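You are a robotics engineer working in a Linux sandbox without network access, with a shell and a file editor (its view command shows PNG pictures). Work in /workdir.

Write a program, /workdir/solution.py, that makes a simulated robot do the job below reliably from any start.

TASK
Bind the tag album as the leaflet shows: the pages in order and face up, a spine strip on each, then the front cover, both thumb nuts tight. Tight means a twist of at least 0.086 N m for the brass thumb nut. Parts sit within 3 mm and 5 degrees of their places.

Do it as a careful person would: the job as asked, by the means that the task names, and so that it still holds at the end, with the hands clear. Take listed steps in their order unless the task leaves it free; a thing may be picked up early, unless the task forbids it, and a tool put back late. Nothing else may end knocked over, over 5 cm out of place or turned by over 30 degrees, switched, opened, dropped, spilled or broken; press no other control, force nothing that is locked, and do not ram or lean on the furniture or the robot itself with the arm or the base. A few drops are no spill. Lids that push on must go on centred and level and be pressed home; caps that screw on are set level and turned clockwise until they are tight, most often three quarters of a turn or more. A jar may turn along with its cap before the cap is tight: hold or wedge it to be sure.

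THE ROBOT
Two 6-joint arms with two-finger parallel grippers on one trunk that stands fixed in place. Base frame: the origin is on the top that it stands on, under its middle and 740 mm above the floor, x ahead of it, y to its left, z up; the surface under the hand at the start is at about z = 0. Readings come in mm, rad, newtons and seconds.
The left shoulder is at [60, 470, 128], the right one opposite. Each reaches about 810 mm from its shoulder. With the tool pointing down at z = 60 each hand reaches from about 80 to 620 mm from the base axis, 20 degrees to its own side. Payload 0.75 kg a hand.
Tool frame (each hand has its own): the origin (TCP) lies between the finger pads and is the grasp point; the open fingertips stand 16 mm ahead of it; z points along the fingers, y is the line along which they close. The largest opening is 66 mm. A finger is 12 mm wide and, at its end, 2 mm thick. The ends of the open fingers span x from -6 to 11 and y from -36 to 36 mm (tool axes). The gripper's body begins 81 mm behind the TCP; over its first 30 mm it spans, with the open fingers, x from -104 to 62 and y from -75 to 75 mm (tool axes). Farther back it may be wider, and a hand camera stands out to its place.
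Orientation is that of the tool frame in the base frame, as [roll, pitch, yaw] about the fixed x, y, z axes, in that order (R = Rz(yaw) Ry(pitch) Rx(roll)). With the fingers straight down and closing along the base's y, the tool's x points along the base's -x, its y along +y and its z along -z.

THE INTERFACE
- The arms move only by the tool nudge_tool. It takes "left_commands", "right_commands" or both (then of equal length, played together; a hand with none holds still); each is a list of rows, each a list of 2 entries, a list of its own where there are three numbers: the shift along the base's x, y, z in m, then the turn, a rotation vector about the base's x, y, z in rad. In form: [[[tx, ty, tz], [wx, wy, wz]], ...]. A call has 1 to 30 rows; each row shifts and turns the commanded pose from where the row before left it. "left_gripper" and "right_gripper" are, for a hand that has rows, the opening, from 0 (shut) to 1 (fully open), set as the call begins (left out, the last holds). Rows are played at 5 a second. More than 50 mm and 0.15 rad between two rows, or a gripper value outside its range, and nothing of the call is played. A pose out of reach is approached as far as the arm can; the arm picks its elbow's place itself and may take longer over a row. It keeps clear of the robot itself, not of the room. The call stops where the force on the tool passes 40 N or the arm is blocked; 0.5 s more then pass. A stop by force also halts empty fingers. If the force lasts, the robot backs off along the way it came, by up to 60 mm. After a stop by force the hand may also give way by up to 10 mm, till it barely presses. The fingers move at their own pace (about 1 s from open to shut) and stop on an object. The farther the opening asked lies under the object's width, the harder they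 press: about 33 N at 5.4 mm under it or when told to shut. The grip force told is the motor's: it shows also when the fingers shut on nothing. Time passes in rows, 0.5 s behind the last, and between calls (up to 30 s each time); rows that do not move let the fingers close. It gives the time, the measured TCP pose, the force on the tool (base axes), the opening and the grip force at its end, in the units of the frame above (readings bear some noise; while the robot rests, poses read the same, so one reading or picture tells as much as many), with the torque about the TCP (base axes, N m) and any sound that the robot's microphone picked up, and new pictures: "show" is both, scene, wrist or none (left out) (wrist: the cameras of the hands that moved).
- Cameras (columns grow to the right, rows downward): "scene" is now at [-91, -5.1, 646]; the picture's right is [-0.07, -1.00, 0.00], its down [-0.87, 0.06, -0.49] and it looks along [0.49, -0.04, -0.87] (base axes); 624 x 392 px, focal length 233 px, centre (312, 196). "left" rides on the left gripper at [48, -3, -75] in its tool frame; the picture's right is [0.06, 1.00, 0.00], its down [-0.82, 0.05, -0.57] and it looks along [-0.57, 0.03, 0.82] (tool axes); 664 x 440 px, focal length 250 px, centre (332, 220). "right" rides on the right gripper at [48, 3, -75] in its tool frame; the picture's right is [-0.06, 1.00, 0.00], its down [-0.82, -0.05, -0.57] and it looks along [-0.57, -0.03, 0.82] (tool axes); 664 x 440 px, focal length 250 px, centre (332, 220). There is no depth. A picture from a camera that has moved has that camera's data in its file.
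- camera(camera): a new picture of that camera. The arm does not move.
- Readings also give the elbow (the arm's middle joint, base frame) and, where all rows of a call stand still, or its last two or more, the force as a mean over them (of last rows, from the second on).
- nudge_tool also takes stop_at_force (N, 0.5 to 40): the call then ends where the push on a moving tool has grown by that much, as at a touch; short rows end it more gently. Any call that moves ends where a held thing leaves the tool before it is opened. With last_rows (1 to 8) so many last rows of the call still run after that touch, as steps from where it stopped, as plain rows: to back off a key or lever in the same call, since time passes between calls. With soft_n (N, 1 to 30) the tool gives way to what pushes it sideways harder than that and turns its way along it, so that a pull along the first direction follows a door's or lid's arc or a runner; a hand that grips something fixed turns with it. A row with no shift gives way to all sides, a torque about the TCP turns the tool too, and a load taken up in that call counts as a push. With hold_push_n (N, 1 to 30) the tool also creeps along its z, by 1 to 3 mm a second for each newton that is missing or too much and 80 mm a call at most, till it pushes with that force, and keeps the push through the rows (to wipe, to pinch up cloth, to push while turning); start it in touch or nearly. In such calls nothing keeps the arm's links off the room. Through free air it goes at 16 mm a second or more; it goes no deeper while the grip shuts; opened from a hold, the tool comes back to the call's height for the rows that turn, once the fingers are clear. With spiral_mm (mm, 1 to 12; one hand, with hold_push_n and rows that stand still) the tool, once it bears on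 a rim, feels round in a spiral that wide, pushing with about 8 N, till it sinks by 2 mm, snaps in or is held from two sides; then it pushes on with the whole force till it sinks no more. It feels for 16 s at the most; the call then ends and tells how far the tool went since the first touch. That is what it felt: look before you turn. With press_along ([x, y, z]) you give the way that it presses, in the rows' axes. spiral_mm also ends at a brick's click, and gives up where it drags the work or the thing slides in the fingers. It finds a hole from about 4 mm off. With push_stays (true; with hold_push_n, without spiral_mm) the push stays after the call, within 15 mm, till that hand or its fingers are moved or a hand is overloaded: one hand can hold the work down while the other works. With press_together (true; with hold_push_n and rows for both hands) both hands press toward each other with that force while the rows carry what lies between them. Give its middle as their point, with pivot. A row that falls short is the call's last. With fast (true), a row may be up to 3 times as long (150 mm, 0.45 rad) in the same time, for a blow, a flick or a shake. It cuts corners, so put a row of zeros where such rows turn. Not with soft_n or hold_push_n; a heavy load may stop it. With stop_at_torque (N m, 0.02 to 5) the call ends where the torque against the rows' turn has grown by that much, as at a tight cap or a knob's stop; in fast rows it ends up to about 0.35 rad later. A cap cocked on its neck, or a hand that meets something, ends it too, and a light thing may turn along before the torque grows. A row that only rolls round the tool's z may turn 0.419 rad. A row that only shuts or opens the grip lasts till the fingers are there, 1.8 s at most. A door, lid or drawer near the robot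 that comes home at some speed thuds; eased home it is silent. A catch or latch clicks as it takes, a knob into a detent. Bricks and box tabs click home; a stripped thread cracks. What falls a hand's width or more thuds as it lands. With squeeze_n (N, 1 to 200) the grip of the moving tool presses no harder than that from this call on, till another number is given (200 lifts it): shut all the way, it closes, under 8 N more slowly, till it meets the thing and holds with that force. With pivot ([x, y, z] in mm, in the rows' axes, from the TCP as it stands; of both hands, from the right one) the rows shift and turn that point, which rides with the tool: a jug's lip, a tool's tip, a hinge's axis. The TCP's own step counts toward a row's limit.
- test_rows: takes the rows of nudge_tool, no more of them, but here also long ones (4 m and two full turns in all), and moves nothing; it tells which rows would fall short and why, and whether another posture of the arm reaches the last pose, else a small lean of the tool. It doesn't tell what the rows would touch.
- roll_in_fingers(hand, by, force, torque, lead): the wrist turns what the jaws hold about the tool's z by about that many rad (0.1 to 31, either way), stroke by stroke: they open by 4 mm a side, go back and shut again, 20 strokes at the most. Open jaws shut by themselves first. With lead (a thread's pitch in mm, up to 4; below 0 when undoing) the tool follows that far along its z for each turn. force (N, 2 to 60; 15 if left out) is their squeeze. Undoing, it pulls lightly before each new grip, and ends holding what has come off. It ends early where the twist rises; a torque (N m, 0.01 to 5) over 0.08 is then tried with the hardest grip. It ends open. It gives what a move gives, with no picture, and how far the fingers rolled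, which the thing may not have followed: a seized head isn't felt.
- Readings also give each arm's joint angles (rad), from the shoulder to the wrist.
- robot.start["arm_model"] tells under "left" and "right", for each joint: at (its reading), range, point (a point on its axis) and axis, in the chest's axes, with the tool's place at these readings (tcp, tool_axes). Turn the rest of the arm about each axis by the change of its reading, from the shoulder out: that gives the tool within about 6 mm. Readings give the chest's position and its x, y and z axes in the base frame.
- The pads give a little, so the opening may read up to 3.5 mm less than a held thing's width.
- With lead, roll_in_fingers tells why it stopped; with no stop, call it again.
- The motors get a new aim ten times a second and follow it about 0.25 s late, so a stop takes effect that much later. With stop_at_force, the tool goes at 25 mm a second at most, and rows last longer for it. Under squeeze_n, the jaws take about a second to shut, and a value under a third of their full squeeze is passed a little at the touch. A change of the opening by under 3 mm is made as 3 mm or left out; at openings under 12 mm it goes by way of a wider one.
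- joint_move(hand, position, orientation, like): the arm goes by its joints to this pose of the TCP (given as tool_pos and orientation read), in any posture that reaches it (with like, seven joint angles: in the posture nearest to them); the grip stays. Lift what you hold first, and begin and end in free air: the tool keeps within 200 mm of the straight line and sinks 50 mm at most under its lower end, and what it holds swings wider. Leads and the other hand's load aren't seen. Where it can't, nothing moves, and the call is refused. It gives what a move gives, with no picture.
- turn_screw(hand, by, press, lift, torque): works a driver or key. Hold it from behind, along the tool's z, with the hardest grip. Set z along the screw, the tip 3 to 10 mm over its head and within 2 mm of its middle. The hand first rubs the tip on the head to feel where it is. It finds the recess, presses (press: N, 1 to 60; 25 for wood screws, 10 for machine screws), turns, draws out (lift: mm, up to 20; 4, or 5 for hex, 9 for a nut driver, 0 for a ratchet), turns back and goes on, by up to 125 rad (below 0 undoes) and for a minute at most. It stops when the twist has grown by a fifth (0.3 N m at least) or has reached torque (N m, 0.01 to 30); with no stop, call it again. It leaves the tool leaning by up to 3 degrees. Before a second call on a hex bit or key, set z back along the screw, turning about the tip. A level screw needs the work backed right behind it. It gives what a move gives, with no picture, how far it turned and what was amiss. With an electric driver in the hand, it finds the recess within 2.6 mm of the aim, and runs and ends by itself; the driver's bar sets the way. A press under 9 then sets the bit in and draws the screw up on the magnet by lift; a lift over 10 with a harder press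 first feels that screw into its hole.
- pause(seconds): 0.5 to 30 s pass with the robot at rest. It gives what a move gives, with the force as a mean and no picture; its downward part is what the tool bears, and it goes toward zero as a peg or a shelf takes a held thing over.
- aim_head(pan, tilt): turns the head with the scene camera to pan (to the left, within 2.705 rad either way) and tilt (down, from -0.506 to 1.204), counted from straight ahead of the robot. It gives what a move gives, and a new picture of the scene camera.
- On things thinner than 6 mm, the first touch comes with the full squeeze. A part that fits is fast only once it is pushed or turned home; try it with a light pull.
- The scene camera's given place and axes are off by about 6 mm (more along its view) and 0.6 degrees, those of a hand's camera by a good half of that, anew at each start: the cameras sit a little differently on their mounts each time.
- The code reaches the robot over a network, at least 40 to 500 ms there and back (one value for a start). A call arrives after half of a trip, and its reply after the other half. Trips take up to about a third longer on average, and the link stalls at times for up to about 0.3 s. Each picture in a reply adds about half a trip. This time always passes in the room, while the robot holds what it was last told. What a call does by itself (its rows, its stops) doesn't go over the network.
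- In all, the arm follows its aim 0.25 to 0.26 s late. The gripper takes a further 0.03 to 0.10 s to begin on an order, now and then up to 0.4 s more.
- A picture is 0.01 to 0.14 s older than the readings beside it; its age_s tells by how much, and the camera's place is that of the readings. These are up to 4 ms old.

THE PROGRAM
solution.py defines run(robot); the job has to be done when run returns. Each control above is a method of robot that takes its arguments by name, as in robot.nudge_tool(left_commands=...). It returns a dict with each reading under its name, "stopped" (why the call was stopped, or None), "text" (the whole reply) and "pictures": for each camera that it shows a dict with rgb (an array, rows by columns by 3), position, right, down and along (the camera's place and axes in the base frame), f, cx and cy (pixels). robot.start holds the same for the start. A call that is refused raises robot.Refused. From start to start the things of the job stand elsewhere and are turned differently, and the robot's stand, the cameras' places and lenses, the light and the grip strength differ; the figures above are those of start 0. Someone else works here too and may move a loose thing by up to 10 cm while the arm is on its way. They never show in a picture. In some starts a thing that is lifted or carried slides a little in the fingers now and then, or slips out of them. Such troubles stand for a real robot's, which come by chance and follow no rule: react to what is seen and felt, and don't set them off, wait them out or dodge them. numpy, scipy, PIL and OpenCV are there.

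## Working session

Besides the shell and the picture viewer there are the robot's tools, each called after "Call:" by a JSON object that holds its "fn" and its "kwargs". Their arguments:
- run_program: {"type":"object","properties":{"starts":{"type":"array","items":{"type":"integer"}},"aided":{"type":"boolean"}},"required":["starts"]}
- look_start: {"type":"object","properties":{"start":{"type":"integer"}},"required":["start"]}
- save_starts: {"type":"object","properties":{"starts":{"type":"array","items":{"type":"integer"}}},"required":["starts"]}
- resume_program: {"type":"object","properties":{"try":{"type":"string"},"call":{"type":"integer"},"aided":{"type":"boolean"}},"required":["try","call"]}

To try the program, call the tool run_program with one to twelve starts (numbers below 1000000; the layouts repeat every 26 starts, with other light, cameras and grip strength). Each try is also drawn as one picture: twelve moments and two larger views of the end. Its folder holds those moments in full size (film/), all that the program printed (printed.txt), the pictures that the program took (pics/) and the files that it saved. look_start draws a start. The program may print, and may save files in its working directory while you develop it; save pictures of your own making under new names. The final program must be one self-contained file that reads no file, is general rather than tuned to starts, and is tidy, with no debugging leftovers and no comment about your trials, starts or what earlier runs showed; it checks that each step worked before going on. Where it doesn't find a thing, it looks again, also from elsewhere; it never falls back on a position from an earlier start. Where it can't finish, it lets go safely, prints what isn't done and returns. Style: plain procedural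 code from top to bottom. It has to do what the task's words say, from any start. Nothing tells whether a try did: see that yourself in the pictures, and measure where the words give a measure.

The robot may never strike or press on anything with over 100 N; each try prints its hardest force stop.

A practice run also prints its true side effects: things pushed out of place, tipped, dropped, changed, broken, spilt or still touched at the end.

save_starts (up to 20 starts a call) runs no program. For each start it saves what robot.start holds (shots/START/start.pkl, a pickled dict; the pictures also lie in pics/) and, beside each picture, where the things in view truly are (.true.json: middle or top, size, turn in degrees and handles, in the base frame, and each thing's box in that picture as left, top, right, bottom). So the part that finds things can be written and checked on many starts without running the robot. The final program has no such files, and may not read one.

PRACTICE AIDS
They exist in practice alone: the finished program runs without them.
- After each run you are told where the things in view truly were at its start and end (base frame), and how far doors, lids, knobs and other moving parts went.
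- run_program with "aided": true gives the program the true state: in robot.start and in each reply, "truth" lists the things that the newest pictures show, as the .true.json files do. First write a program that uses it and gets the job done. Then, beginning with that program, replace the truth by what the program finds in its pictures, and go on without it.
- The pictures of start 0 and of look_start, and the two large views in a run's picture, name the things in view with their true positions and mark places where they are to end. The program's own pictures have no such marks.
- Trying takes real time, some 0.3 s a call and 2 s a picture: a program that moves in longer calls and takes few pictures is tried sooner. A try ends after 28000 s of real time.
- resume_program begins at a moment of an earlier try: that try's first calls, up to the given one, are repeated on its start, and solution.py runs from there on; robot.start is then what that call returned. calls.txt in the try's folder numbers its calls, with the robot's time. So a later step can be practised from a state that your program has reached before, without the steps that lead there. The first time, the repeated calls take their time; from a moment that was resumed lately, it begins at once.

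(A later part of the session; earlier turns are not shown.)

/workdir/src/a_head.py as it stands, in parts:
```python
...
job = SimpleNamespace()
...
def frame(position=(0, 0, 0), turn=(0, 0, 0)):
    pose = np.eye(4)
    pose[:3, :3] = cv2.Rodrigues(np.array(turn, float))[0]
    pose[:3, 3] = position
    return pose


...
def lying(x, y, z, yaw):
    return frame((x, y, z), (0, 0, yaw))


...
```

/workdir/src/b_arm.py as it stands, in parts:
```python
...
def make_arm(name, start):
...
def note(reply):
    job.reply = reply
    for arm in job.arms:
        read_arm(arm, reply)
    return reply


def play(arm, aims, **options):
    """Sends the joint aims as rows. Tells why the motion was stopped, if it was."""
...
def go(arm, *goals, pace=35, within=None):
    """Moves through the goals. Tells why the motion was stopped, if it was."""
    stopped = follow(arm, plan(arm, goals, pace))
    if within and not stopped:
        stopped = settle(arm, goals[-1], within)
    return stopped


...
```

```bash
cd /workdir && ls && cat src/a_head.py && cat src/b_arm.py && cat src/t_motion.py
```

```text
an1.py
an2.py
an3.py
an4.py
an5.py
an6.py
kin5.pkl
lf.py
mont.py
pics
rect.py
runs
shots
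solution.py
src
start0
tab.py
vis0.py
"""Binds the tag album: pages and spine strips onto the posts, then the cover and both thumb nuts.

Lengths are in mm, angles in rad unless a name says degrees. Poses are 4 x 4 matrices. A part's
frame lies in the middle of its top face, x along it, y towards its spine, z up.
"""
from types import SimpleNamespace

import cv2
import numpy as np
from scipy.optimize import least_squares
from scipy.spatial.transform import Rotation

DEG = np.pi / 180
JOINTS = [0, 1, 3, 4, 5, 6]
FULL_OPENING = 66.0
TIP = 16.0

job = SimpleNamespace()


class Trouble(Exception):
    """A step could not be finished."""


# ---------------------------------------------------------------- poses

def frame(position=(0, 0, 0), turn=(0, 0, 0)):
    pose = np.eye(4)
    pose[:3, :3] = cv2.Rodrigues(np.array(turn, float))[0]
    pose[:3, 3] = position
    return pose


def shift(x=0.0, y=0.0, z=0.0):
    return frame((x, y, z))


def lying(x, y, z, yaw):
    return frame((x, y, z), (0, 0, yaw))


def yaw_of(pose):
    return np.arctan2(pose[1, 0], pose[0, 0])


def tilt_of(pose):
    return np.arccos(np.clip(pose[2, 2], -1, 1))


def wrap(angle):
    return (angle + np.pi) % (2 * np.pi) - np.pi


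def inverse(pose):
    return np.linalg.inv(pose)


def carry(pose, points):
    return np.asarray(points, float) @ pose[:3, :3].T + pose[:3, 3]


def gap(goal, pose):
    """The shift and the turn, in the outer frame's axes, that lead from pose to goal."""
    turn = Rotation.from_matrix(goal[:3, :3] @ pose[:3, :3].T).as_rotvec()
    return np.r_[goal[:3, 3] - pose[:3, 3], turn]


# ---------------------------------------------------------------- arms

def make_arm(name, start):
    model = start["arm_model"][name]
    side = 1 if name == "left" else -1
    chest = np.array(start["chest position"], float)
    axes = np.array(model["axis"], float)[JOINTS]
    home = frame(model["tcp"] + chest, Rotation.from_matrix(np.transpose(model["tool_axes"])).as_rotvec())
    lens = (-28.08, -26.44, 83.57) if name == "left" else (-26.86, -28.55, 90.16)
    arm = SimpleNamespace(
        name=name, side=side, home=home, at=np.array(model["at"])[JOINTS],
        axes=axes / np.linalg.norm(axes, axis=1, keepdims=True),
        points=np.array(model["point"])[JOINTS] + chest, limits=np.array(model["range"])[JOINTS],
        mount=frame((48, -3 * side, -75), np.array(lens) * DEG), offsets=np.zeros(6), sightings=[],
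        band=np.array([0.008, 0.009, 0.009, 0.005, 0.004, 0.007]), white=None)
    read_arm(arm, start)
    told = chain(arm, arm.q)[0]
    upright = lying(*told[:3, 3], 0) @ frame(turn=(0, np.pi, 0))
    level = np.linalg.norm(gap(upright, told)[3:]) < 4 * DEG
    arm.aim = solve(arm, upright, arm.q) if level else arm.q.copy()
    arm.slack = arm.aim - arm.q
    return arm


def chain(arm, q):
    """The tool's pose and its Jacobian at these joint angles."""
    pose, axes, points = np.eye(4), [], []
    for axis, point, angle in zip(arm.axes, arm.points, q - arm.at):
        axes.append(pose[:3, :3] @ axis)
        points.append(carry(pose, point))
        link = frame(turn=axis * angle)
        link[:3, 3] = point - link[:3, :3] @ point
        pose = pose @ link
    pose = pose @ arm.home
    return pose, np.vstack([np.cross(axes, pose[:3, 3] - np.array(points)).T, np.transpose(axes)])


def solve(arm, goal, q):
    """The joint angles near q that give this tool pose."""
    for _ in range(60):
        pose, jacobian = chain(arm, q)
        step = np.linalg.lstsq(jacobian, gap(goal, pose), rcond=1e-7)[0]
        q = q + step / max(1, np.abs(step).max() / 0.3)
        if np.abs(step).max() < 1e-5:
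            break
    return q


def joints_for(arm, goal):
    """The joint readings at which the tool truly has this pose, or None if it is out of reach."""
    q = solve(arm, goal, arm.q + arm.offsets)
    missed = np.abs(gap(goal, chain(arm, q)[0])).max() > 0.05
    q = q - arm.offsets
    q[5] = wrap(q[5])
    if missed or np.any(q < arm.limits[:, 0] + 0.04) or np.any(q > arm.limits[:, 1] - 0.04):
        return None
    return q


def tool(arm):
    return chain(arm, arm.q + arm.offsets)[0]


def read_arm(arm, reply):
    told = frame(reply[arm.name + "_tool_pos"],
                 Rotation.from_euler("xyz", reply[arm.name + "_orientation"]).as_rotvec())
    arm.q = solve(arm, told, np.array(reply[arm.name + "_joint angles"])[JOINTS])
    arm.opening = reply[arm.name + "_grip_width"]


def note(reply):
    job.reply = reply
    for arm in job.arms:
        read_arm(arm, reply)
    return reply


def play(arm, aims, **options):
    """Sends the joint aims as rows. Tells why the motion was stopped, if it was."""
    for first in range(0, len(aims), 30):
        part = aims[first:first + 30]
        poses = [chain(arm, q)[0] for q in [arm.aim] + part]
        steps = [gap(after, before) for before, after in zip(poses, poses[1:])]
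        rows = [[(step[:3] / 1000).tolist(), step[3:].tolist()] for step in steps]
        reply = note(job.robot.nudge_tool(**{arm.name + "_commands": rows}, **options))
        arm.aim = part[-1]
        if reply["stopped"]:
            arm.aim = arm.q + arm.slack
            return reply["stopped"]
    return None


def plan(arm, goals, pace):
    """Joint readings along straight lines through the goals, easing in and out of each."""
    path, start = [], arm.q
    for goal in goals:
        end = joints_for(arm, goal)
        if end is None:
            raise Trouble(f"the {arm.name} hand cannot reach {goal[:3, 3].round()}")
        origin = chain(arm, start + arm.offsets)[0][:3, 3]
        rows = max(np.linalg.norm(goal[:3, 3] - origin) / pace, np.abs(end - start).sum() / 0.2,
                   abs(end[5] - start[5]) / 0.085)
        count = int(np.ceil(1.3 * rows)) + 1
        speed = np.minimum(1, np.minimum(np.arange(1, count + 1), np.arange(count, 0, -1)) / (1 + count / 5))
        for share in np.cumsum(speed) / speed.sum():
            q = start + share * (end - start) + arm.offsets
            pose = chain(arm, q)[0]
            pose[:3, 3] = origin + share * (goal[:3, 3] - origin)
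            path.append(solve(arm, pose, q) - arm.offsets)
        start = end
    return path


def follow(arm, path, **options):
    """Runs along the path, with each joint's aim led ahead by its friction."""
    aims, lean, turned, last = [], np.zeros(6), arm.q.copy(), arm.q
    for q in path:
        way = np.sign(q - last)
        fresh = (way != lean) & (np.abs(q - turned) > 0.001)
        lean = np.where(fresh, way, lean)
        turned = np.where(way == lean, q, turned)
        aims.append(q + arm.slack + lean * arm.band)
        last = q
    stopped = play(arm, aims + aims[-1:], **options)
    if not stopped:
        lag = arm.aim - arm.q
        arm.slack = np.where(lean != 0, lag - lean * arm.band, arm.slack)
    return stopped


def step_joints(arm, goal, moving, learn=True):
    """Takes the chosen joints to the goal and leaves all aims in the middle of their friction."""
    lean = np.sign(goal - arm.q) * moving
    rest = np.where(moving, goal, arm.q) + arm.slack
    push = rest + lean * arm.band
    stopped = play(arm, [push, push, push, rest])
    if learn and not stopped:
        short = (goal - arm.q) * lean
        change = np.clip(short / 2, 0.002 - arm.band, 0.016 - arm.band)
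        arm.band = arm.band + change
        arm.slack = arm.slack + lean * (short - change)
    return stopped


def settle(arm, goal, within=1.0):
    """Corrects the joints until the tool is this near to the goal."""
    q = joints_for(arm, goal)
    for _ in range(8):
        miss = gap(goal, tool(arm))
        if np.linalg.norm(miss[:3]) < within and np.linalg.norm(miss[3:]) < within * 0.5 * DEG:
            break
        levers = np.maximum(np.linalg.norm(chain(arm, q)[1][:3], axis=0), 120)
        stopped = step_joints(arm, q, np.abs(q - arm.q) * levers > within * 0.3)
        if stopped:
            return stopped
    return None


def go(arm, *goals, pace=35, within=None):
    """Moves through the goals. Tells why the motion was stopped, if it was."""
    stopped = follow(arm, plan(arm, goals, pace))
    if within and not stopped:
        stopped = settle(arm, goals[-1], within)
    return stopped


def aim_finely(arm, goal, point, within=0.15):
    """Uses the wrist alone to put a point of the tool over its goal and to match the goal's yaw."""
    for _ in range(12):
        pose, jacobian = chain(arm, arm.q + arm.offsets)
        lever = pose[:3, :3] @ point
        rates = np.vstack([(jacobian[:3] + np.cross(jacobian[3:].T, lever).T)[:2], jacobian[5] * 42])[:, 3:]
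        miss = np.r_[(carry(goal, point) - carry(pose, point))[:2], gap(goal, pose)[5] * 42]
        if np.abs(miss).max() < within:
            break
        step = np.r_[0, 0, 0, np.linalg.solve(rates, miss)]
        moving = np.r_[0, 0, 0, np.linalg.norm(rates, axis=0)] * np.abs(step) > within * 0.6
        stopped = step_joints(arm, arm.q + step, moving)
        if stopped:
            return stopped
    return None


def set_grip(arm, opening, squeeze=None):
    options = {arm.name + "_gripper": float(np.clip(opening / FULL_OPENING, 0, 1))}
    if squeeze:
        options["squeeze_n"] = squeeze
    return play(arm, [arm.q + arm.slack] * 6, **options)


def run(robot):
    np.set_printoptions(precision=2,suppress=True,linewidth=170)
    job.robot=robot
    job.arms=[make_arm(n,robot.start) for n in('left','right')]
    global step_joints
    sj=step_joints;cnt=[0]
    def step_joints(arm,goal,moving,learn=True):
        q0=arm.q.copy();r=sj(arm,goal,moving,learn);cnt[0]+=1
        if V[0]:print('    want',(goal-q0)*moving*1000,'got',(arm.q-q0)*1000)
        return r
    V=[False]
    rng=np.random.default_rng(0)
    for arm in job.arms: go(arm,lying(300,400*arm.side,200,-np.pi/2*arm.side)@frame(turn=(0,np.pi,0)))
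    for arm in job.arms:
        down=lambda x,y,z,a=0:lying(x,y,z,-np.pi/2*arm.side+a)@frame(turn=(0,np.pi,0))
        for i in range(5):
            V[0]=(i==2 and arm.side==1)
            c=np.array([170,0,70.])+rng.normal(0,3,3);a=rng.normal(0,.03)
            go(arm,down(300,250*arm.side,90))
            g=down(*c,a);p=shift(-18,0,4)@g
            go(arm,shift(0,0,10)@p,p);e0=gap(p,tool(arm));cnt[0]=0;settle(arm,p,1.5);n0=cnt[0]
            go(arm,g,pace=8);e1=gap(g,tool(arm));cnt[0]=0
            settle(arm,g,1.0);n1=cnt[0];cnt[0]=0
            pt=np.array([-3,17,10.])
            aim_finely(arm,g,pt);n2=cnt[0]
            f=lambda:np.r_[carry(g,pt)-carry(tool(arm),pt),gap(g,tool(arm))[3:]/DEG]
            e2=f()
            note(robot.pause(seconds=2));e3=f()
            q=arm.q.copy();q[1]+=8/480
            step_joints(arm,q,np.array([0,1,0,0,0,0]),False);e4=f()
            print(arm.name,'travel',e0[:3],n0,'short',e1[:3],n1,n2,'fine',e2,'creep',(e3-e2)[:3],'dip',(e4-e3)[:3])
            go(arm,shift(0,0,-25)@g,pace=5);print('   down',f(),'band',arm.band*1000,'slack',arm.slack*1000)
            go(arm,shift(0,0,20)@g)
        go(arm,down(300,400*arm.side,150))
```

```bash
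cd /workdir && cat vis0.py && cat an3.py && cat an5.py && ls runs runs/008_start3 && cat mont.py
```

```text
import numpy as np, cv2
from scipy.spatial.transform import Rotation as Rot
from scipy.optimize import least_squares
K1=[0.0]
def T_(R,p):
    T=np.eye(4);T[:3,:3]=R;T[:3,3]=p;return T
def rz(a): return Rot.from_euler('z',a,degrees=True).as_matrix()
def camT(p):
    R=np.array([p['right'],p['down'],p['along']],float).T
    u,s,v=np.linalg.svd(R); return T_(u@v,p['position'])
def ap(T,X): return X@T[:3,:3].T+T[:3,3]
def proj(p,X,k1=None):
    k1=K1[0] if k1 is None else k1
    x=X[:,:2]/X[:,2:]; r2=(x**2).sum(1,keepdims=True)
    return x*(1+k1*r2)*p['f']+[p['cx']-.5,p['cy']-.5]
def twist(v): return T_(Rot.from_rotvec(v[3:]).as_matrix(),v[:3])
TAG=[(-56,-27),(65,-27),(65,27),(-56,27),(-65,18),(-65,-18)]
def rectm(L,W): return [(-L/2,-W/2),(L/2,-W/2),(L/2,W/2),(-L/2,W/2)]
def samples(poly,holes,t,eye,step=2.5,hr=3.0):
    X=[];D=[];G=[]
    poly=np.array(poly,float)
    for i,(a,b) in enumerate(zip(poly,np.roll(poly,-1,0))):
        L=np.linalg.norm(b-a);d=(b-a)/L;n=np.array([d[1],-d[0]])
        vis=(eye[:2]-a)@n>0
        for s in np.arange(2,L-1.9,step):
            X.append([*(a+s*d),-t if vis else 0]);D.append([*d,0]);G.append(i+(20 if vis else 0))
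    for j,h in enumerate(holes):
        for a in np.arange(0,6.28,.4):
            X.append([h[0]+hr*np.cos(a),h[1]+hr*np.sin(a),0]);D.append([-np.sin(a),np.cos(a),0]);G.append(10+j)
    return np.array(X),np.array(D),np.array(G)
def edges(im,uv,nrm,rng):
    s=np.arange(-rng-1,rng+1.01,.25)
    tan=nrm[:,::-1]*[1,-1]
    pr=0
    for o in (-1,0,1):
        q=(uv[:,None]+nrm[:,None]*s[None,:,None]+o*tan[:,None]).astype(np.float32)
        pr=pr+cv2.remap(im,q[...,0],q[...,1],cv2.INTER_LINEAR,borderMode=cv2.BORDER_REPLICATE)/3
    g=np.linalg.norm(pr[:,6:]-pr[:,:-6],axis=2); s=s[3:-3]
    w=g*np.exp(-.5*(s/rng)**2)
    k=np.clip(w.argmax(1),2,len(s)-3);i=np.arange(len(k))
    for _ in range(3):
        k=np.clip(k+np.where(g[i,k+1]>g[i,k],1,np.where(g[i,k-1]>g[i,k],-1,0)),2,len(s)-3)
    a,b,c=g[i,k-2],g[i,k],g[i,k+2]
    off=s[k]+.5*np.clip(.5*(a-c)/np.minimum(a-2*b+c,-1e-6),-1,1)
    return off,b
def fit(p,T,poly,holes,t,ranges=(14,10,7,5,3,2,2),mask=None):
    im=p['rgb'].astype(np.float32)
    H,W=im.shape[:2]
    for rng in ranges:
        eye=np.linalg.inv(T)[:3,3]
        X,D,G=samples(poly,holes if rng<6 else [],t,eye)
        uv=proj(p,ap(T,X));d=proj(p,ap(T,X+.1*D))-uv;d/=np.linalg.norm(d,axis=1,keepdims=True)
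        n=d[:,::-1]*[1,-1]
        off,st=edges(im,uv,n,rng)
        ok=(st>12)&(uv[:,0]>3)&(uv[:,0]<W-4)&(uv[:,1]>3)&(uv[:,1]<H-4)
        if mask is not None: ok&=~mask[np.clip(uv[:,1],0,H-1).astype(int),np.clip(uv[:,0],0,W-1).astype(int)]
        tg=uv+n*off[:,None]
        f=lambda v:((proj(p,ap(T@twist(v*[1,1,1,.01,.01,.01]),X[ok]))-tg[ok])*n[ok]).sum(1)
        r=least_squares(f,np.zeros(6),loss='cauchy',f_scale=max(.25,rng/6))
        T=T@twist(r.x*[1,1,1,.01,.01,.01])
    return T,dict(X=X[ok],tg=tg[ok],n=n[ok],res=r.fun,G=G[ok])
def fmask(p):
    d=(cv2.GaussianBlur(p['rgb'],(3,3),0).max(2)<75).astype(np.uint8)
    d=cv2.morphologyEx(d,cv2.MORPH_OPEN,np.ones((9,9)))
    n,l=cv2.connectedComponents(d)
    m=np.isin(l,[x for x in set(l[-1])|set(l[300:,0])|set(l[300:,-1]) if x])
    return cv2.dilate(m.astype(np.uint8),np.ones((9,9)))>0
def draw(p,fits,s=2):
    im=cv2.resize(p['rgb'][...,::-1],None,fx=s,fy=s,interpolation=cv2.INTER_CUBIC)
    for T,I in fits:
        for q,r in zip(I['tg'],I['res']): cv2.circle(im,tuple(((q+.5)*s-.5).round().astype(int)),1,(0,255,0) if abs(r)<.5 else (0,0,255),-1)
    return im
from vis0 import *
import pickle
np.set_printoptions(precision=2,suppress=True,linewidth=160)
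st=pickle.load(open('shots/5/start.pkl','rb'));M=st['arm_model']['left']
J=[0,1,3,4,5,6]
def fk(q,M=M):
    T=np.eye(4)
    for k,j in enumerate(J):
        a=np.array(M['axis'][j]);a=a/np.linalg.norm(a);p=np.array(M['point'][j])+[0,0,128]
        R=Rot.from_rotvec(a*(q[k]-M['at'][j])).as_matrix();T=T@T_(R,p-R@p)
    u,s,v=np.linalg.svd(np.array(M['tool_axes']).T)
    return T@T_(u@v,np.array(M['tcp'])+[0,0,128])
def tool(r,h='left'): return T_(Rot.from_euler('xyz',r[h+'_orientation']).as_matrix(),r[h+'_tool_pos'])
def diff(A,B): return np.r_[A[:3,3]-B[:3,3],np.degrees(Rot.from_matrix(A[:3,:3]@B[:3,:3].T).as_rotvec())]
F=pickle.load(open('kin5.pkl','rb'))
print('fk vs read',np.array([diff(fk(np.array(r['left_joint angles'])[J]),tool(r)) for r,_,_ in F]).std(0))
def model(v,r,Tc):
    q=np.array(r['left_joint angles'])[J]
    Tt=fk(q+np.radians(v[:6]))@np.linalg.inv(fk(q))@tool(r)
    return Tt@twist(v[6:12]*[1,1,1,.01745,.01745,.01745])@np.linalg.inv(tool(r))@Tc
def solve(F):
    def f(v):
        out=[]
        for r,Tc,true in F:
            X=np.linalg.inv(Tc)@tool(r)
            out.append(diff(model(v,r,Tc)@X,true@X)*[1,1,1,2,2,2])
        return np.r_[np.concatenate(out),v[:6]/30,v[6:9]/10,v[9:12]/1]
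    return least_squares(f,np.zeros(12),loss='soft_l1',f_scale=.5)
s=solve(F);print(s.x)
LL=pickle.load(open('runs/007_start5/log.pkl','rb'))
PL=dict(cream=(302,300),red=(388,300),teal=(388,140),blue=(302,140));F=[];tags=[]
for e in LL:
    if e['tag'] not in PL or 'left' not in e['r'].get('pictures',{}): continue
    W=T_(rz(-90),[*PL[e['tag']],17]);p=e['r']['pictures']['left'];Tc=camT(p)
    T,I=fit(p,np.linalg.inv(model(s.x,e['r'],Tc))@W,TAG,[(-42,17),(42,17)],3,mask=fmask(p),ranges=(4,3,2,2))
    F.append((e['r'],Tc,W@np.linalg.inv(T)));tags.append((e['tag'],(abs(I['res'])<.5).sum()))
s=solve(F);print(s.x)
R=s.fun[:-12].reshape(-1,6)/[1,1,1,2,2,2]
print('median abs',np.median(abs(R),0))
for t,x in list(zip(tags,R))[::2]: print(t,x)
from vis0 import *
import pickle
np.set_printoptions(precision=2,suppress=True,linewidth=160)
def tool(r,h): return T_(Rot.from_euler('xyz',r[h+'_orientation']).as_matrix(),r[h+'_tool_pos'])
obs=[];mounts=[]
for s in range(26):
    st=pickle.load(open(f'shots/{s}/start.pkl','rb'))
    for h in('left','right'):
        mounts.append(T_(Rot.from_rotvec(np.radians([-28.08,-26.44,83.57] if h=='left' else [-26.86,-28.55,90.16])).as_matrix(),[48,-3 if h=='left' else 3,-75]))
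        obs.append((len(mounts)-1,st['pictures'][h],66.))
for e in pickle.load(open('runs/007_start5/log.pkl','rb')):
    if e['tag'] in('f54','f25','f16'): obs.append((10+(e['h']=='right'),e['r']['pictures'][e['h']],float(e['tag'][1:])))
# A(x,y,z) B(x,y,z) C(x,y) at z=-45, D(x,y) at z=-10, A2 (x,y)
G=np.array([7.,0,16,-1,0,16,-22,5,18,13,7,1.5])
def pts(G,w):
    A,B,C,D,A2=np.r_[G[3]+8,G[1:3]],G[3:6],np.r_[G[6:8],-45],np.r_[G[8:10],-10],np.r_[G[10:12],G[5]]
    X=[];Dd=[]
    for sg in(-1,1):
        for a,b,t in((A,B,np.linspace(.2,.8,5)),(B,C,np.linspace(.05,.9,20)),(A2,D,np.linspace(.1,.9,14))):
            X.append((a+t[:,None]*(b-a)+[0,w/2,0])*[1,sg,1]);Dd.append(np.tile((b-a)*[1,sg,1]/np.linalg.norm(b-a),(len(t),1)))
    return np.vstack(X),np.vstack(Dd)
V=np.zeros((52,6))
def cam(k,v): return np.linalg.inv(T_(np.eye(3),v[:3])@mounts[k]@twist(np.r_[0,0,0,np.radians(v[3:])]))
def meas(k,p,w,rng):
    X,D=pts(G,w);T=cam(k,V[k]);uv=proj(p,ap(T,X));d=proj(p,ap(T,X+.1*D))-uv;d/=np.linalg.norm(d,axis=1,keepdims=True);n=d[:,::-1]*[1,-1]
    im=np.minimum(p['rgb'].astype(np.float32),110)
    off,st=edges(im,uv,n,rng);return uv+n*off[:,None],n,st>15

N=78
def res(i,g,v,M):
    k,p,w=obs[i];tg,n,ok=M[i]
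    return ((proj(p,ap(cam(k,v),pts(g,w)[0]))-tg)*n).sum(1)*ok
for it,rng in enumerate((20,14,10,7,5,5,3,3,2,2,2)):
    M=[meas(k,p,w,rng) for k,p,w in obs]
    for gn in range(3):
        H=np.zeros((324,324));b=np.zeros(324);RR=[]
        for i,(k,_,_) in enumerate(obs):
            r0=res(i,G,V[k],M);RR.append(r0)
            Jm=np.array([(res(i,G+1e-3*e,V[k],M)-r0)/1e-3 for e in np.eye(12)]+[(res(i,G,V[k]+1e-3*e,M)-r0)/1e-3 for e in np.eye(6)]).T
            w=1/(1+(r0/max(.3,rng/5))**2);ix=np.r_[:12,12+6*k:18+6*k]
            H[np.ix_(ix,ix)]+=Jm.T@(Jm*w[:,None]);b[ix]+=Jm.T@(w*r0)
        pr=np.r_[np.ones(12)*.3,np.tile(1/np.array([3,2,3,.2,.2,.2])**2*.5,52)]
        d=-np.linalg.solve(H+np.diag(pr),b+pr*np.r_[np.zeros(12),V.ravel()]);G=G+d[:12];V=V+d[12:].reshape(-1,6)
    if it>8:print(rng,G,np.median(np.abs(RR)),V.mean(0),V.std(0))
print(V[10],V[11]);P=np.array([m[:3,3] for m in mounts])
print('true mount L',(P+V[:,:3])[::2].mean(0),(P+V[:,:3])[::2].std(0),'R',(P+V[:,:3])[1::2].mean(0),(P+V[:,:3])[1::2].std(0),'given std',P[::2].std(0))
print(np.sort(np.median(np.abs(RR),1)))
RR=np.array(RR);print('mean res',np.median(RR[:52],0)[:39]);print(np.median(RR[:52],0)[39:]);print(RR[-1,:39]);print(RR[-4,:39])
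runs:
002_start1
004_start0
005_start5
006_start5
007_start5
008_start3

runs/008_start3:
calls.txt
film
film.png
pics
printed.txt
solution.py
import sys
from PIL import Image, ImageDraw
def mont(files,out,cols=2,scale=1.0,rot=0,crop=None):
    ims=[Image.open(f).convert('RGB') for f in files]
    if crop: ims=[i.crop(crop) for i in ims]
    ims=[i.rotate(rot) for i in ims]
    ims=[i.resize((int(i.width*scale),int(i.height*scale)),Image.LANCZOS) for i in ims]
    w=max(i.width for i in ims);h=max(i.height for i in ims)
    W=Image.new('RGB',(w*cols,h*((len(ims)+cols-1)//cols)))
    for k,i in enumerate(ims):
        ImageDraw.Draw(i).text((3,3),files[k].split('/')[-1],fill=(0,255,0))
        W.paste(i,(w*(k%cols),h*(k//cols)))
    W.save(out)
if __name__=='__main__':
    import argparse
    a=argparse.ArgumentParser();a.add_argument('f',nargs='+');a.add_argument('-o',default='pics/m.png');a.add_argument('-c',type=int,default=2);a.add_argument('-s',type=float,default=1);a.add_argument('-r',type=int,default=0);a.add_argument('--crop',default=None)
    a=a.parse_args();mont(a.f,a.o,a.c,a.s,a.r,tuple(map(int,a.crop.split(','))) if a.crop else None)
```

View /workdir/start0/pics/000_scene.png

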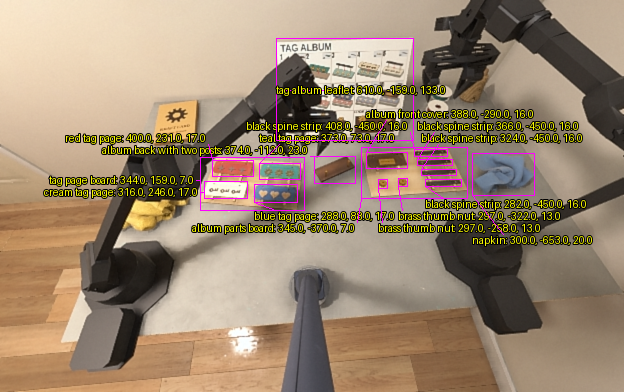

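```bash
cd /workdir && ls runs/004_start0/pics | head -60; cat shots/3/pics/000_scene.true.json | head -80; cat runs/008_start3/printed.txt | cut -c1-220 | head -60
```

```text
000_left.json
000_left.png
000_right.json
000_right.png
000_scene.json
000_scene.png
001_left.json
001_left.png
002_right.json
002_right.png
004_right.json
004_right.png
005_right.json
005_right.png
006_right.json
006_right.png
008_right.json
008_right.png
009_right.json
009_right.png
010_right.json
010_right.png
012_right.json
012_right.png
013_right.json
013_right.png
014_right.json
014_right.png
016_right.json
016_right.png
017_left.json
017_left.png
018_left.json
018_left.png
020_left.json
020_left.png
021_left.json
021_left.png
{"time_s": 0.0, "things": [{"name": "album back with two posts", "centre": [347.0, -69.0, 23.0], "size": [130.0, 54.0, 45.0], "yaw": 34.0, "tilt": 0, "foot_top_z": [0.0, 45.0], "box": [282, 210, 327, 249]}, {"name": "black spine strip", "centre": [281.0, -448.0, 16.0], "size": [112.0, 16.0, 3.0], "yaw": -90.0, "tilt": 0, "foot_top_z": [14.0, 17.0], "box": [420, 220, 459, 231]}, {"name": "teal tag page", "centre": [388.0, 90.0, 17.0], "size": [130.0, 54.0, 6.0], "yaw": -90.0, "tilt": 0, "foot_top_z": [14.0, 20.0], "box": [223, 212, 270, 234]}, {"name": "black spine strip", "centre": [323.0, -448.0, 16.0], "size": [112.0, 16.0, 3.0], "yaw": -90.0, "tilt": 0, "foot_top_z": [14.0, 17.0], "box": [414, 208, 452, 219]}, {"name": "cream tag page", "centre": [302.0, 250.0, 17.0], "size": [130.0, 54.0, 6.0], "yaw": -90.0, "tilt": 0, "foot_top_z": [14.0, 20.0], "box": [158, 246, 212, 273]}, {"name": "black spine strip", "centre": [365.0, -448.0, 16.0], "size": [112.0, 16.0, 3.0], "yaw": -90.0, "tilt": 0, "foot_top_z": [14.0, 17.0], "box": [408, 198, 445, 207]}, {"name": "red tag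 page", "centre": [388.0, 250.0, 17.0], "size": [130.0, 54.0, 6.0], "yaw": -90.0, "tilt": 0, "foot_top_z": [14.0, 20.0], "box": [163, 220, 213, 243]}, {"name": "black spine strip", "centre": [407.0, -448.0, 16.0], "size": [112.0, 16.0, 3.0], "yaw": -90.0, "tilt": 0, "foot_top_z": [14.0, 17.0], "box": [403, 188, 438, 197]}, {"name": "blue tag page", "centre": [302.0, 90.0, 17.0], "size": [130.0, 54.0, 6.0], "yaw": -90.0, "tilt": 0, "foot_top_z": [14.0, 20.0], "box": [223, 237, 273, 262]}, {"name": "album front cover", "centre": [386.0, -288.0, 16.0], "size": [130.0, 54.0, 4.0], "yaw": -90.0, "tilt": 0, "foot_top_z": [14.0, 18.0], "box": [351, 194, 397, 215]}, {"name": "brass thumb nut", "centre": [295.0, -256.0, 13.0], "size": [25.0, 25.0, 13.0], "yaw": -90.0, "tilt": 0, "foot_top_z": [6.0, 19.0], "box": [368, 227, 378, 236]}, {"name": "brass thumb nut", "centre": [296.0, -320.0, 13.0], "size": [25.0, 25.0, 13.0], "yaw": -90.0, "tilt": 0, "foot_top_z": [6.0, 19.0], "box": [390, 223, 400, 233]}, {"name": "tag page board", "centre": [345.0, 170.0, 7.0], "size": [310.0, 180.0, 14.0], "yaw": -90.0, "tilt": 0, "foot_top_z": [0.0, 14.0], "box": [154, 208, 278, 283]}, {"name": "tag album leaflet", "centre": [602.0, -108.0, 133.0], "size": [420.0, 193.0, 265.0], "yaw": -99.0, "tilt": 0, "foot_top_z": [0.0, 265.0], "box": [228, 86, 374, 188]}, {"name": "album parts board", "centre": [344.0, -368.0, 7.0], "size": [310.0, 180.0, 14.0], "yaw": -90.0, "tilt": 0, "foot_top_z": [0.0, 14.0], "box": [345, 185, 467, 249]}]}left travel [-0.22 -1.1   6.92] 4 short [-0.92  1.4   0.82] 5 10 fine [ 0.09 -0.15 -6.24 -0.29 -0.09 -0.  ] creep [-0.1  0.2 -0.3] dip [ 0.04 -0.41  6.5 ]
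   down [-0.65  1.22 22.37  0.52  0.09 -0.23] band [ 5.13 11.38  5.09  2.53  5.79  7.85] slack [  0.42   1.31   1.32  -4.48 -24.65   7.51]
left travel [-1.41 -0.22  9.11] 2 short [ 1.89 -1.02  0.81] 1 9 fine [-0.02  0.07 -1.2  -0.29  0.08  0.13] creep [-0.1   0.21 -0.3 ] dip [ 0.24 -1.15  6.9 ]
   down [ 0.09  1.89 22.78  0.4   0.04  0.13] band [ 5.84 10.84  2.    2.78  3.81  4.14] slack [ -1.43  -0.38   5.13  -7.   -25.96   9.96]
    want [ -2.19  -7.08 -18.02  -0.    14.61  -0.  ] got [ -5.05  -0.79 -13.41  -3.89  17.58  -0.85]
    want [ 2.86 -6.29 -4.61  0.   -2.97 -0.  ] got [ 1.01 -8.22 -8.57 -3.08 -1.07 -2.08]
    want [ 1.86  1.94  3.96  5.17 -0.    0.  ] got [ 4.26 -1.48  8.77  2.55  1.3  -1.5 ]
    want [-2.41  3.41 -4.82  2.62 -3.21  0.  ] got [-0.38  0.46 -0.78  0.98 -4.59 -0.66]
    want [-2.1  -6.97  3.72  1.87  2.63  0.  ] got [ -1.97 -10.77   0.14   1.4    4.78   1.6 ]
    want [-0.    3.8   3.58  0.   -2.14  0.  ] got [-0.51  3.55  2.69  1.35 -2.88 -0.92]
    want [0.   0.   0.   0.   2.08 0.  ] got [-1.03  0.73 -1.24  1.06  5.87 -1.35]
    want [ 0.    0.    0.    1.49 -2.25  0.  ] got [ 0.65 -0.22 -0.68  1.26  0.14  0.27]
    want [ 0.    0.    0.   -1.34 -1.35  0.  ] got [ 0.51 -1.42  0.67 -1.11 -3.59  0.84]
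    want [ 0.    0.    0.   -1.47  1.75  0.  ] got [-0.35  1.52 -2.58 -4.19  4.26  0.91]
    want [ 0.    0.    0.    3.56  0.69 -0.  ] got [-0.46 -1.43  1.74  4.19 -3.49 -1.71]
    want [0.   0.   0.   0.48 2.18 0.  ] got [ 0.65 -0.11 -0.51 -1.17  5.49  1.  ]
    want [ 0.    0.    0.    0.   -2.56  0.  ] got [ 0.23 -0.32  0.9  -1.07 -5.93  0.55]
    want [0.   0.   0.   0.59 2.2  0.  ] got [-0.54  0.82 -2.79  1.3   6.35 -0.93]
    want [ 0.   16.67  0.    0.    0.    0.  ] got [-0.2  17.35  1.26  1.78 -7.97  1.25]
left travel [ 1.89 -2.5   8.53] 4 short [0.39 1.3  2.33] 2 8 fine [-0.09 -0.1  -1.84 -0.11 -0.09  0.06] creep [-0.1   0.22 -0.31] dip [0.23 0.07 8.9 ]
   down [-0.4   1.01 25.25  0.11 -0.09 -0.06] band [ 5.21 14.22  6.25  4.17  2.    4.14] slack [  1.93  -7.36   6.71  -5.2  -33.3   13.01]
left travel [ 0.22 -0.96 10.06] 5 short [ 0.52 -1.96  2.26] 7 12 fine [-0.28 -0.04 -9.18 -0.92 -0.   -0.07] creep [ 0.    0.42 -0.41] dip [0.01 0.25 5.53]
   down [-0.17  4.57 23.79  0.8   0.07  0.28] band [ 3.37 13.01  4.59  3.81  7.62  6.99] slack [  1.62  -4.2    9.04  -5.86 -25.8   13.95]
left travel [ 0.37 -0.15  9.53] 2 short [ 0.67 -1.75  2.63] 4 2 fine [-0.14  0.09 -0.19 -0.    0.09  0.12] creep [ 0.   -0.22 -0.19] dip [ 0.13 -0.74  7.79]
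   down [ 0.48  1.38 23.05  0.17 -0.09  0.  ] band [ 3.37 11.95  5.29  2.9   4.84  2.95] slack [  3.98  -2.97   8.01  -6.03 -31.08  10.61]
right travel [-2.19  2.9   5.5 ] 3 short [-1.29  0.7   0.5 ] 8 11 fine [-0.03 -0.08  1.25 -0.29  0.2   0.1 ] creep [ 0.12  0.1  -0.13] dip [0.42 1.15 6.02]
   down [ 1.66 -0.23 23.42 -0.17 -0.26 -0.01] band [ 4.49 11.39  4.56  4.9   4.15  3.1 ] slack [  0.05  -7.64  -5.59  -1.06 -12.82  -1.78]
right travel [-2.49  1.58  6.57] 8 short [-1.69  0.18  0.37] 8 11 fine [-0.08  0.15  1.47  0.23 -0.04 -0.08] creep [ 0.   0.1 -0.1] dip [0.11 0.6  4.21]
   down [-0.42 -1.21 23.39 -0.17  0.1   0.2 ] band [6.15 8.59 5.69 3.4  2.   3.46] slack [ -1.11  -8.47  -4.28   4.18 -12.63   1.65]
right travel [-0.27  2.76  4.07] 2 short [0.73 0.36 1.77] 4 12 fine [ 0.32  0.48 -1.01  0.11  0.03 -0.  ] creep [-0.01 -0.42 -0.09] dip [0.13 0.48 5.88]
   down [-0.39 -2.62 24.31 -0.4   0.21 -0.29] band [ 6.61 11.81  5.51  3.52  4.8   4.76] slack [ 1.34 -8.99 -6.79  1.46 -7.37  2.34]
right travel [3.62 2.72 7.54] 2 short [-0.18  0.32 -1.16] 8 12 fine [-0.26 -0.17 -0.19 -0.17 -0.09 -0.12] creep [ 0.2 -0.1 -0.2] dip [0.33 2.09 7.9 ]
   down [-0.88 -2.61 24.71 -0.4  -0.04  0.22] band [ 4.41 12.4   2.    2.92  2.62  5.16] slack [ -0.84 -12.1   -2.37   0.35 -11.94   0.3 ]
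right travel [2.44 1.31 7.75] 2 short [-0.26 -0.59  0.15] 0 1 fine [-0.04  0.06 -0.07  0.06 -0.09 -0.11] creep [-0.1  -0.11 -0.2 ] dip [0.13 1.4  8.09]
   down [-0.17  0.17 23.95 -0.12  0.02  0.06] band [ 5.82 12.28  5.95  2.06  2.    4.75] slack [ -3.36  -5.3  -11.23   5.12 -10.47  -4.9 ]
```

```bash
cd /workdir && cat > src/t_id.py <<'EOF'


def run(robot):
    import pickle
    job.robot=robot
    job.arms=[make_arm(n,robot.start) for n in('left','right')]
    arm=job.arms[0]
    down=lambda x,y,z,a=0:lying(x,y,z,-np.pi/2*arm.side+a)@frame(turn=(0,np.pi,0))
    go(arm,down(170,0,90))
    L=[]
    def rec(tag): L.append((tag,job.reply['time_s'],arm.aim.copy(),arm.q.copy(),np.array(job.reply['left_joint angles']),np.array(job.reply['left_ft_force']),np.array(job.reply['left_moment'])))
    for i in range(5): note(robot.pause(seconds=2));rec('pause')
    for i in range(5): play(arm,[arm.aim]);rec('zero')
    for j in range(6):
        st=np.eye(6)[j]*(0.003 if j==1 else 0.002)
        for sg in [1]*10+[-1]*18+[1]*8:
            play(arm,[arm.aim+sg*st]);rec('j%d'%j)
    # dither: decaying oscillation round the aim
    for k in range(8):
        base=arm.aim+np.random.default_rng(k).normal(0,.006,6)
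        amp=np.array([.012,.025,.014,.012,.012,.012])
        seq=[base+amp*a for a in (1,1,-.8,-.8,.62,.62,-.48,-.48,.36,.36,-.26,-.26,.18,.18,-.1,-.1,0)]
        play(arm,seq);rec('dither')
    pickle.dump(L,open('log.pkl','wb'))
    print(job.reply['text'])
EOF
cat src/a_head.py src/b_arm.py src/t_id.py > solution.py
```

```text
(no output)
```

Call:
{"fn": "run_program", "kwargs": {"starts": [3]}}

```text
start 3: the program ran to its end; ended at 218 s after 235 calls; force stops 0; side effects: none; picture: runs/009_start3/film.png
truly, at the start (base frame, mm): album back with two posts middle [347.0, -69.0, 23.0], turned 34.0 degrees; black spine strip middle [281.0, -448.0, 16.0], turned -90.0 degrees; teal tag page middle [388.0, 90.0, 17.0], turned -90.0 degrees; black spine strip middle [323.0, -448.0, 16.0], turned -90.0 degrees; cream tag page middle [302.0, 250.0, 17.0], turned -90.0 degrees; black spine strip middle [365.0, -448.0, 16.0], turned -90.0 degrees; red tag page middle [388.0, 250.0, 17.0], turned -90.0 degrees; black spine strip middle [407.0, -448.0, 16.0], turned -90.0 degrees; blue tag page middle [302.0, 90.0, 17.0], turned -90.0 degrees; album front cover middle [386.0, -288.0, 16.0], turned -90.0 degrees; brass thumb nut middle [295.0, -256.0, 13.0], turned -90.0 degrees; brass thumb nut middle [296.0, -320.0, 13.0], turned -90.0 degrees; tag page board middle [345.0, 170.0, 7.0], turned -90.0 degrees; tag album leaflet middle [602.0, -108.0, 133.0], turned -99.0 degrees; album parts board middle [344.0, -368.0, 7.0], turned -90.0 degrees
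truly, at the end (base frame, mm): album back with two posts middle [347.0, -69.0, 23.0], turned 34.0 degrees; black spine strip middle [281.0, -448.0, 16.0], turned -90.0 degrees; teal tag page middle [388.0, 90.0, 17.0], turned -90.0 degrees; black spine strip middle [323.0, -448.0, 16.0], turned -90.0 degrees; cream tag page middle [302.0, 250.0, 17.0], turned -90.0 degrees; black spine strip middle [365.0, -448.0, 16.0], turned -90.0 degrees; red tag page middle [388.0, 250.0, 17.0], turned -90.0 degrees; black spine strip middle [407.0, -448.0, 16.0], turned -90.0 degrees; blue tag page middle [302.0, 90.0, 17.0], turned -90.0 degrees; album front cover middle [386.0, -288.0, 16.0], turned -90.0 degrees; brass thumb nut middle [295.0, -256.0, 13.0], turned -90.0 degrees; brass thumb nut middle [296.0, -320.0, 13.0], turned -90.0 degrees; tag page board middle [345.0, 170.0, 7.0], turned -90.0 degrees; album parts board middle [344.0, -368.0, 7.0], turned -90.0 degrees; tag album leaflet middle [602.0, -108.0, 133.0], turned -99.0 degrees
time_s: 217.9
left_tool_pos: [159.8, 23.3, 88.3]
left_orientation: [3.122, -0.013, 1.545]
left_ft_force: [0.3, -1.4, 0.5]
left_moment: [0.03, 0.02, 0.0]
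left_grip_width: 65.9
left_finger_force: 0.0
left_joint angles: [1.361, 0.407, 0.0, 1.475, -0.023, 1.267, -0.23]
left_elbow: [96.0, 299.9, 380.0]
right_tool_pos: [319.2, -271.5, 299.6]
right_orientation: [-3.133, -0.018, -3.14]
right_ft_force: [0.3, 0.2, -0.3]
right_moment: [0.03, -0.01, 0.0]
right_grip_width: 65.9
right_finger_force: 0.1
right_joint angles: [0.651, -0.072, 0.0, 1.414, 0.003, 1.819, 0.649]
right_elbow: [90.0, -446.9, 430.9]
left joints allow a turn about the tool's z of: [2.793, -3.142]
chest position: [0.1, -0.0, 127.9]
chest axes: [[1.0, 0.0, 0.0], [0.0, 1.0, 0.0], [0.0, 0.0, 1.0]]
head pan, tilt: [-0.182, 0.883]
```

```bash
cd /workdir && cat > an7.py <<'EOF'
import pickle,numpy as np,sys
import matplotlib;matplotlib.use('Agg');import matplotlib.pyplot as plt
L=pickle.load(open(sys.argv[1],'rb'))
A=np.array([l[2] for l in L]);Q=np.array([l[3] for l in L]);t=np.array([l[1] for l in L])
f,ax=plt.subplots(6,1,figsize=(14,12))
for j in range(6):
    ax[j].plot((A[:,j]-A[0,j])*1e3,'.-');ax[j].plot((Q[:,j]-A[0,j])*1e3,'.-');ax[j].grid()
plt.tight_layout();plt.savefig('pics/m.png',dpi=80)
EOF
python3 an7.py runs/009_start3/log.pkl
```

```text
Traceback (most recent call last):
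  File "/workdir/an7.py", line 2, in <module>
    import matplotlib;matplotlib.use('Agg');import matplotlib.pyplot as plt
    ^^^^^^^^^^^^^^^^^
ModuleNotFoundError: No module named 'matplotlib'
```

```bash
cd /workdir && cat > plot.py <<'EOF'
import numpy as np,cv2
def plot(panels,out='pics/m.png',W=1400,H=170):
    ims=[]
    for title,series in panels:
        im=np.full((H,W,3),255,np.uint8)
        lo=min(np.min(s) for s in series);hi=max(np.max(s) for s in series)+1e-9
        stp=10**np.floor(np.log10((hi-lo)/2))
        if (hi-lo)/stp>10: stp*=2
        Y=lambda v:(H-8-(v-lo)/(hi-lo)*(H-16))
        for g in np.arange(np.ceil(lo/stp)*stp,hi,stp):
            cv2.line(im,(35,int(Y(g))),(W,int(Y(g))),(225,225,225));cv2.putText(im,'%g'%round(g,4),(0,int(Y(g))+4),0,.35,(0,0,0))
        for s,c in zip(series,[(200,0,0),(0,0,220),(0,150,0),(0,150,200)]):
            p=np.c_[40+np.arange(len(s))*(W-45)/max(1,len(s)-1),Y(np.array(s))].round().astype(np.int32)
            cv2.polylines(im,[p],False,c,1,cv2.LINE_AA)
            for q in p: cv2.circle(im,tuple(map(int,q)),2,c,-1)
        cv2.putText(im,title,(45,12),0,.45,(0,0,0));cv2.line(im,(0,H-1),(W,H-1),(0,0,0));ims.append(im)
    cv2.imwrite(out,np.vstack(ims))
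EOF
cat > an7.py <<'EOF'
import pickle,numpy as np,sys
from plot import plot
L=pickle.load(open(sys.argv[1],'rb'))
A=np.array([l[2] for l in L]);Q=np.array([l[3] for l in L]);t=np.array([l[1] for l in L])
plot([('j%d'%j,[(A[:,j]-A[0,j])*1e3,(Q[:,j]-A[0,j])*1e3]) for j in range(6)])
EOF
python3 an7.py runs/009_start3/log.pkl
```

```text
(no output)
```

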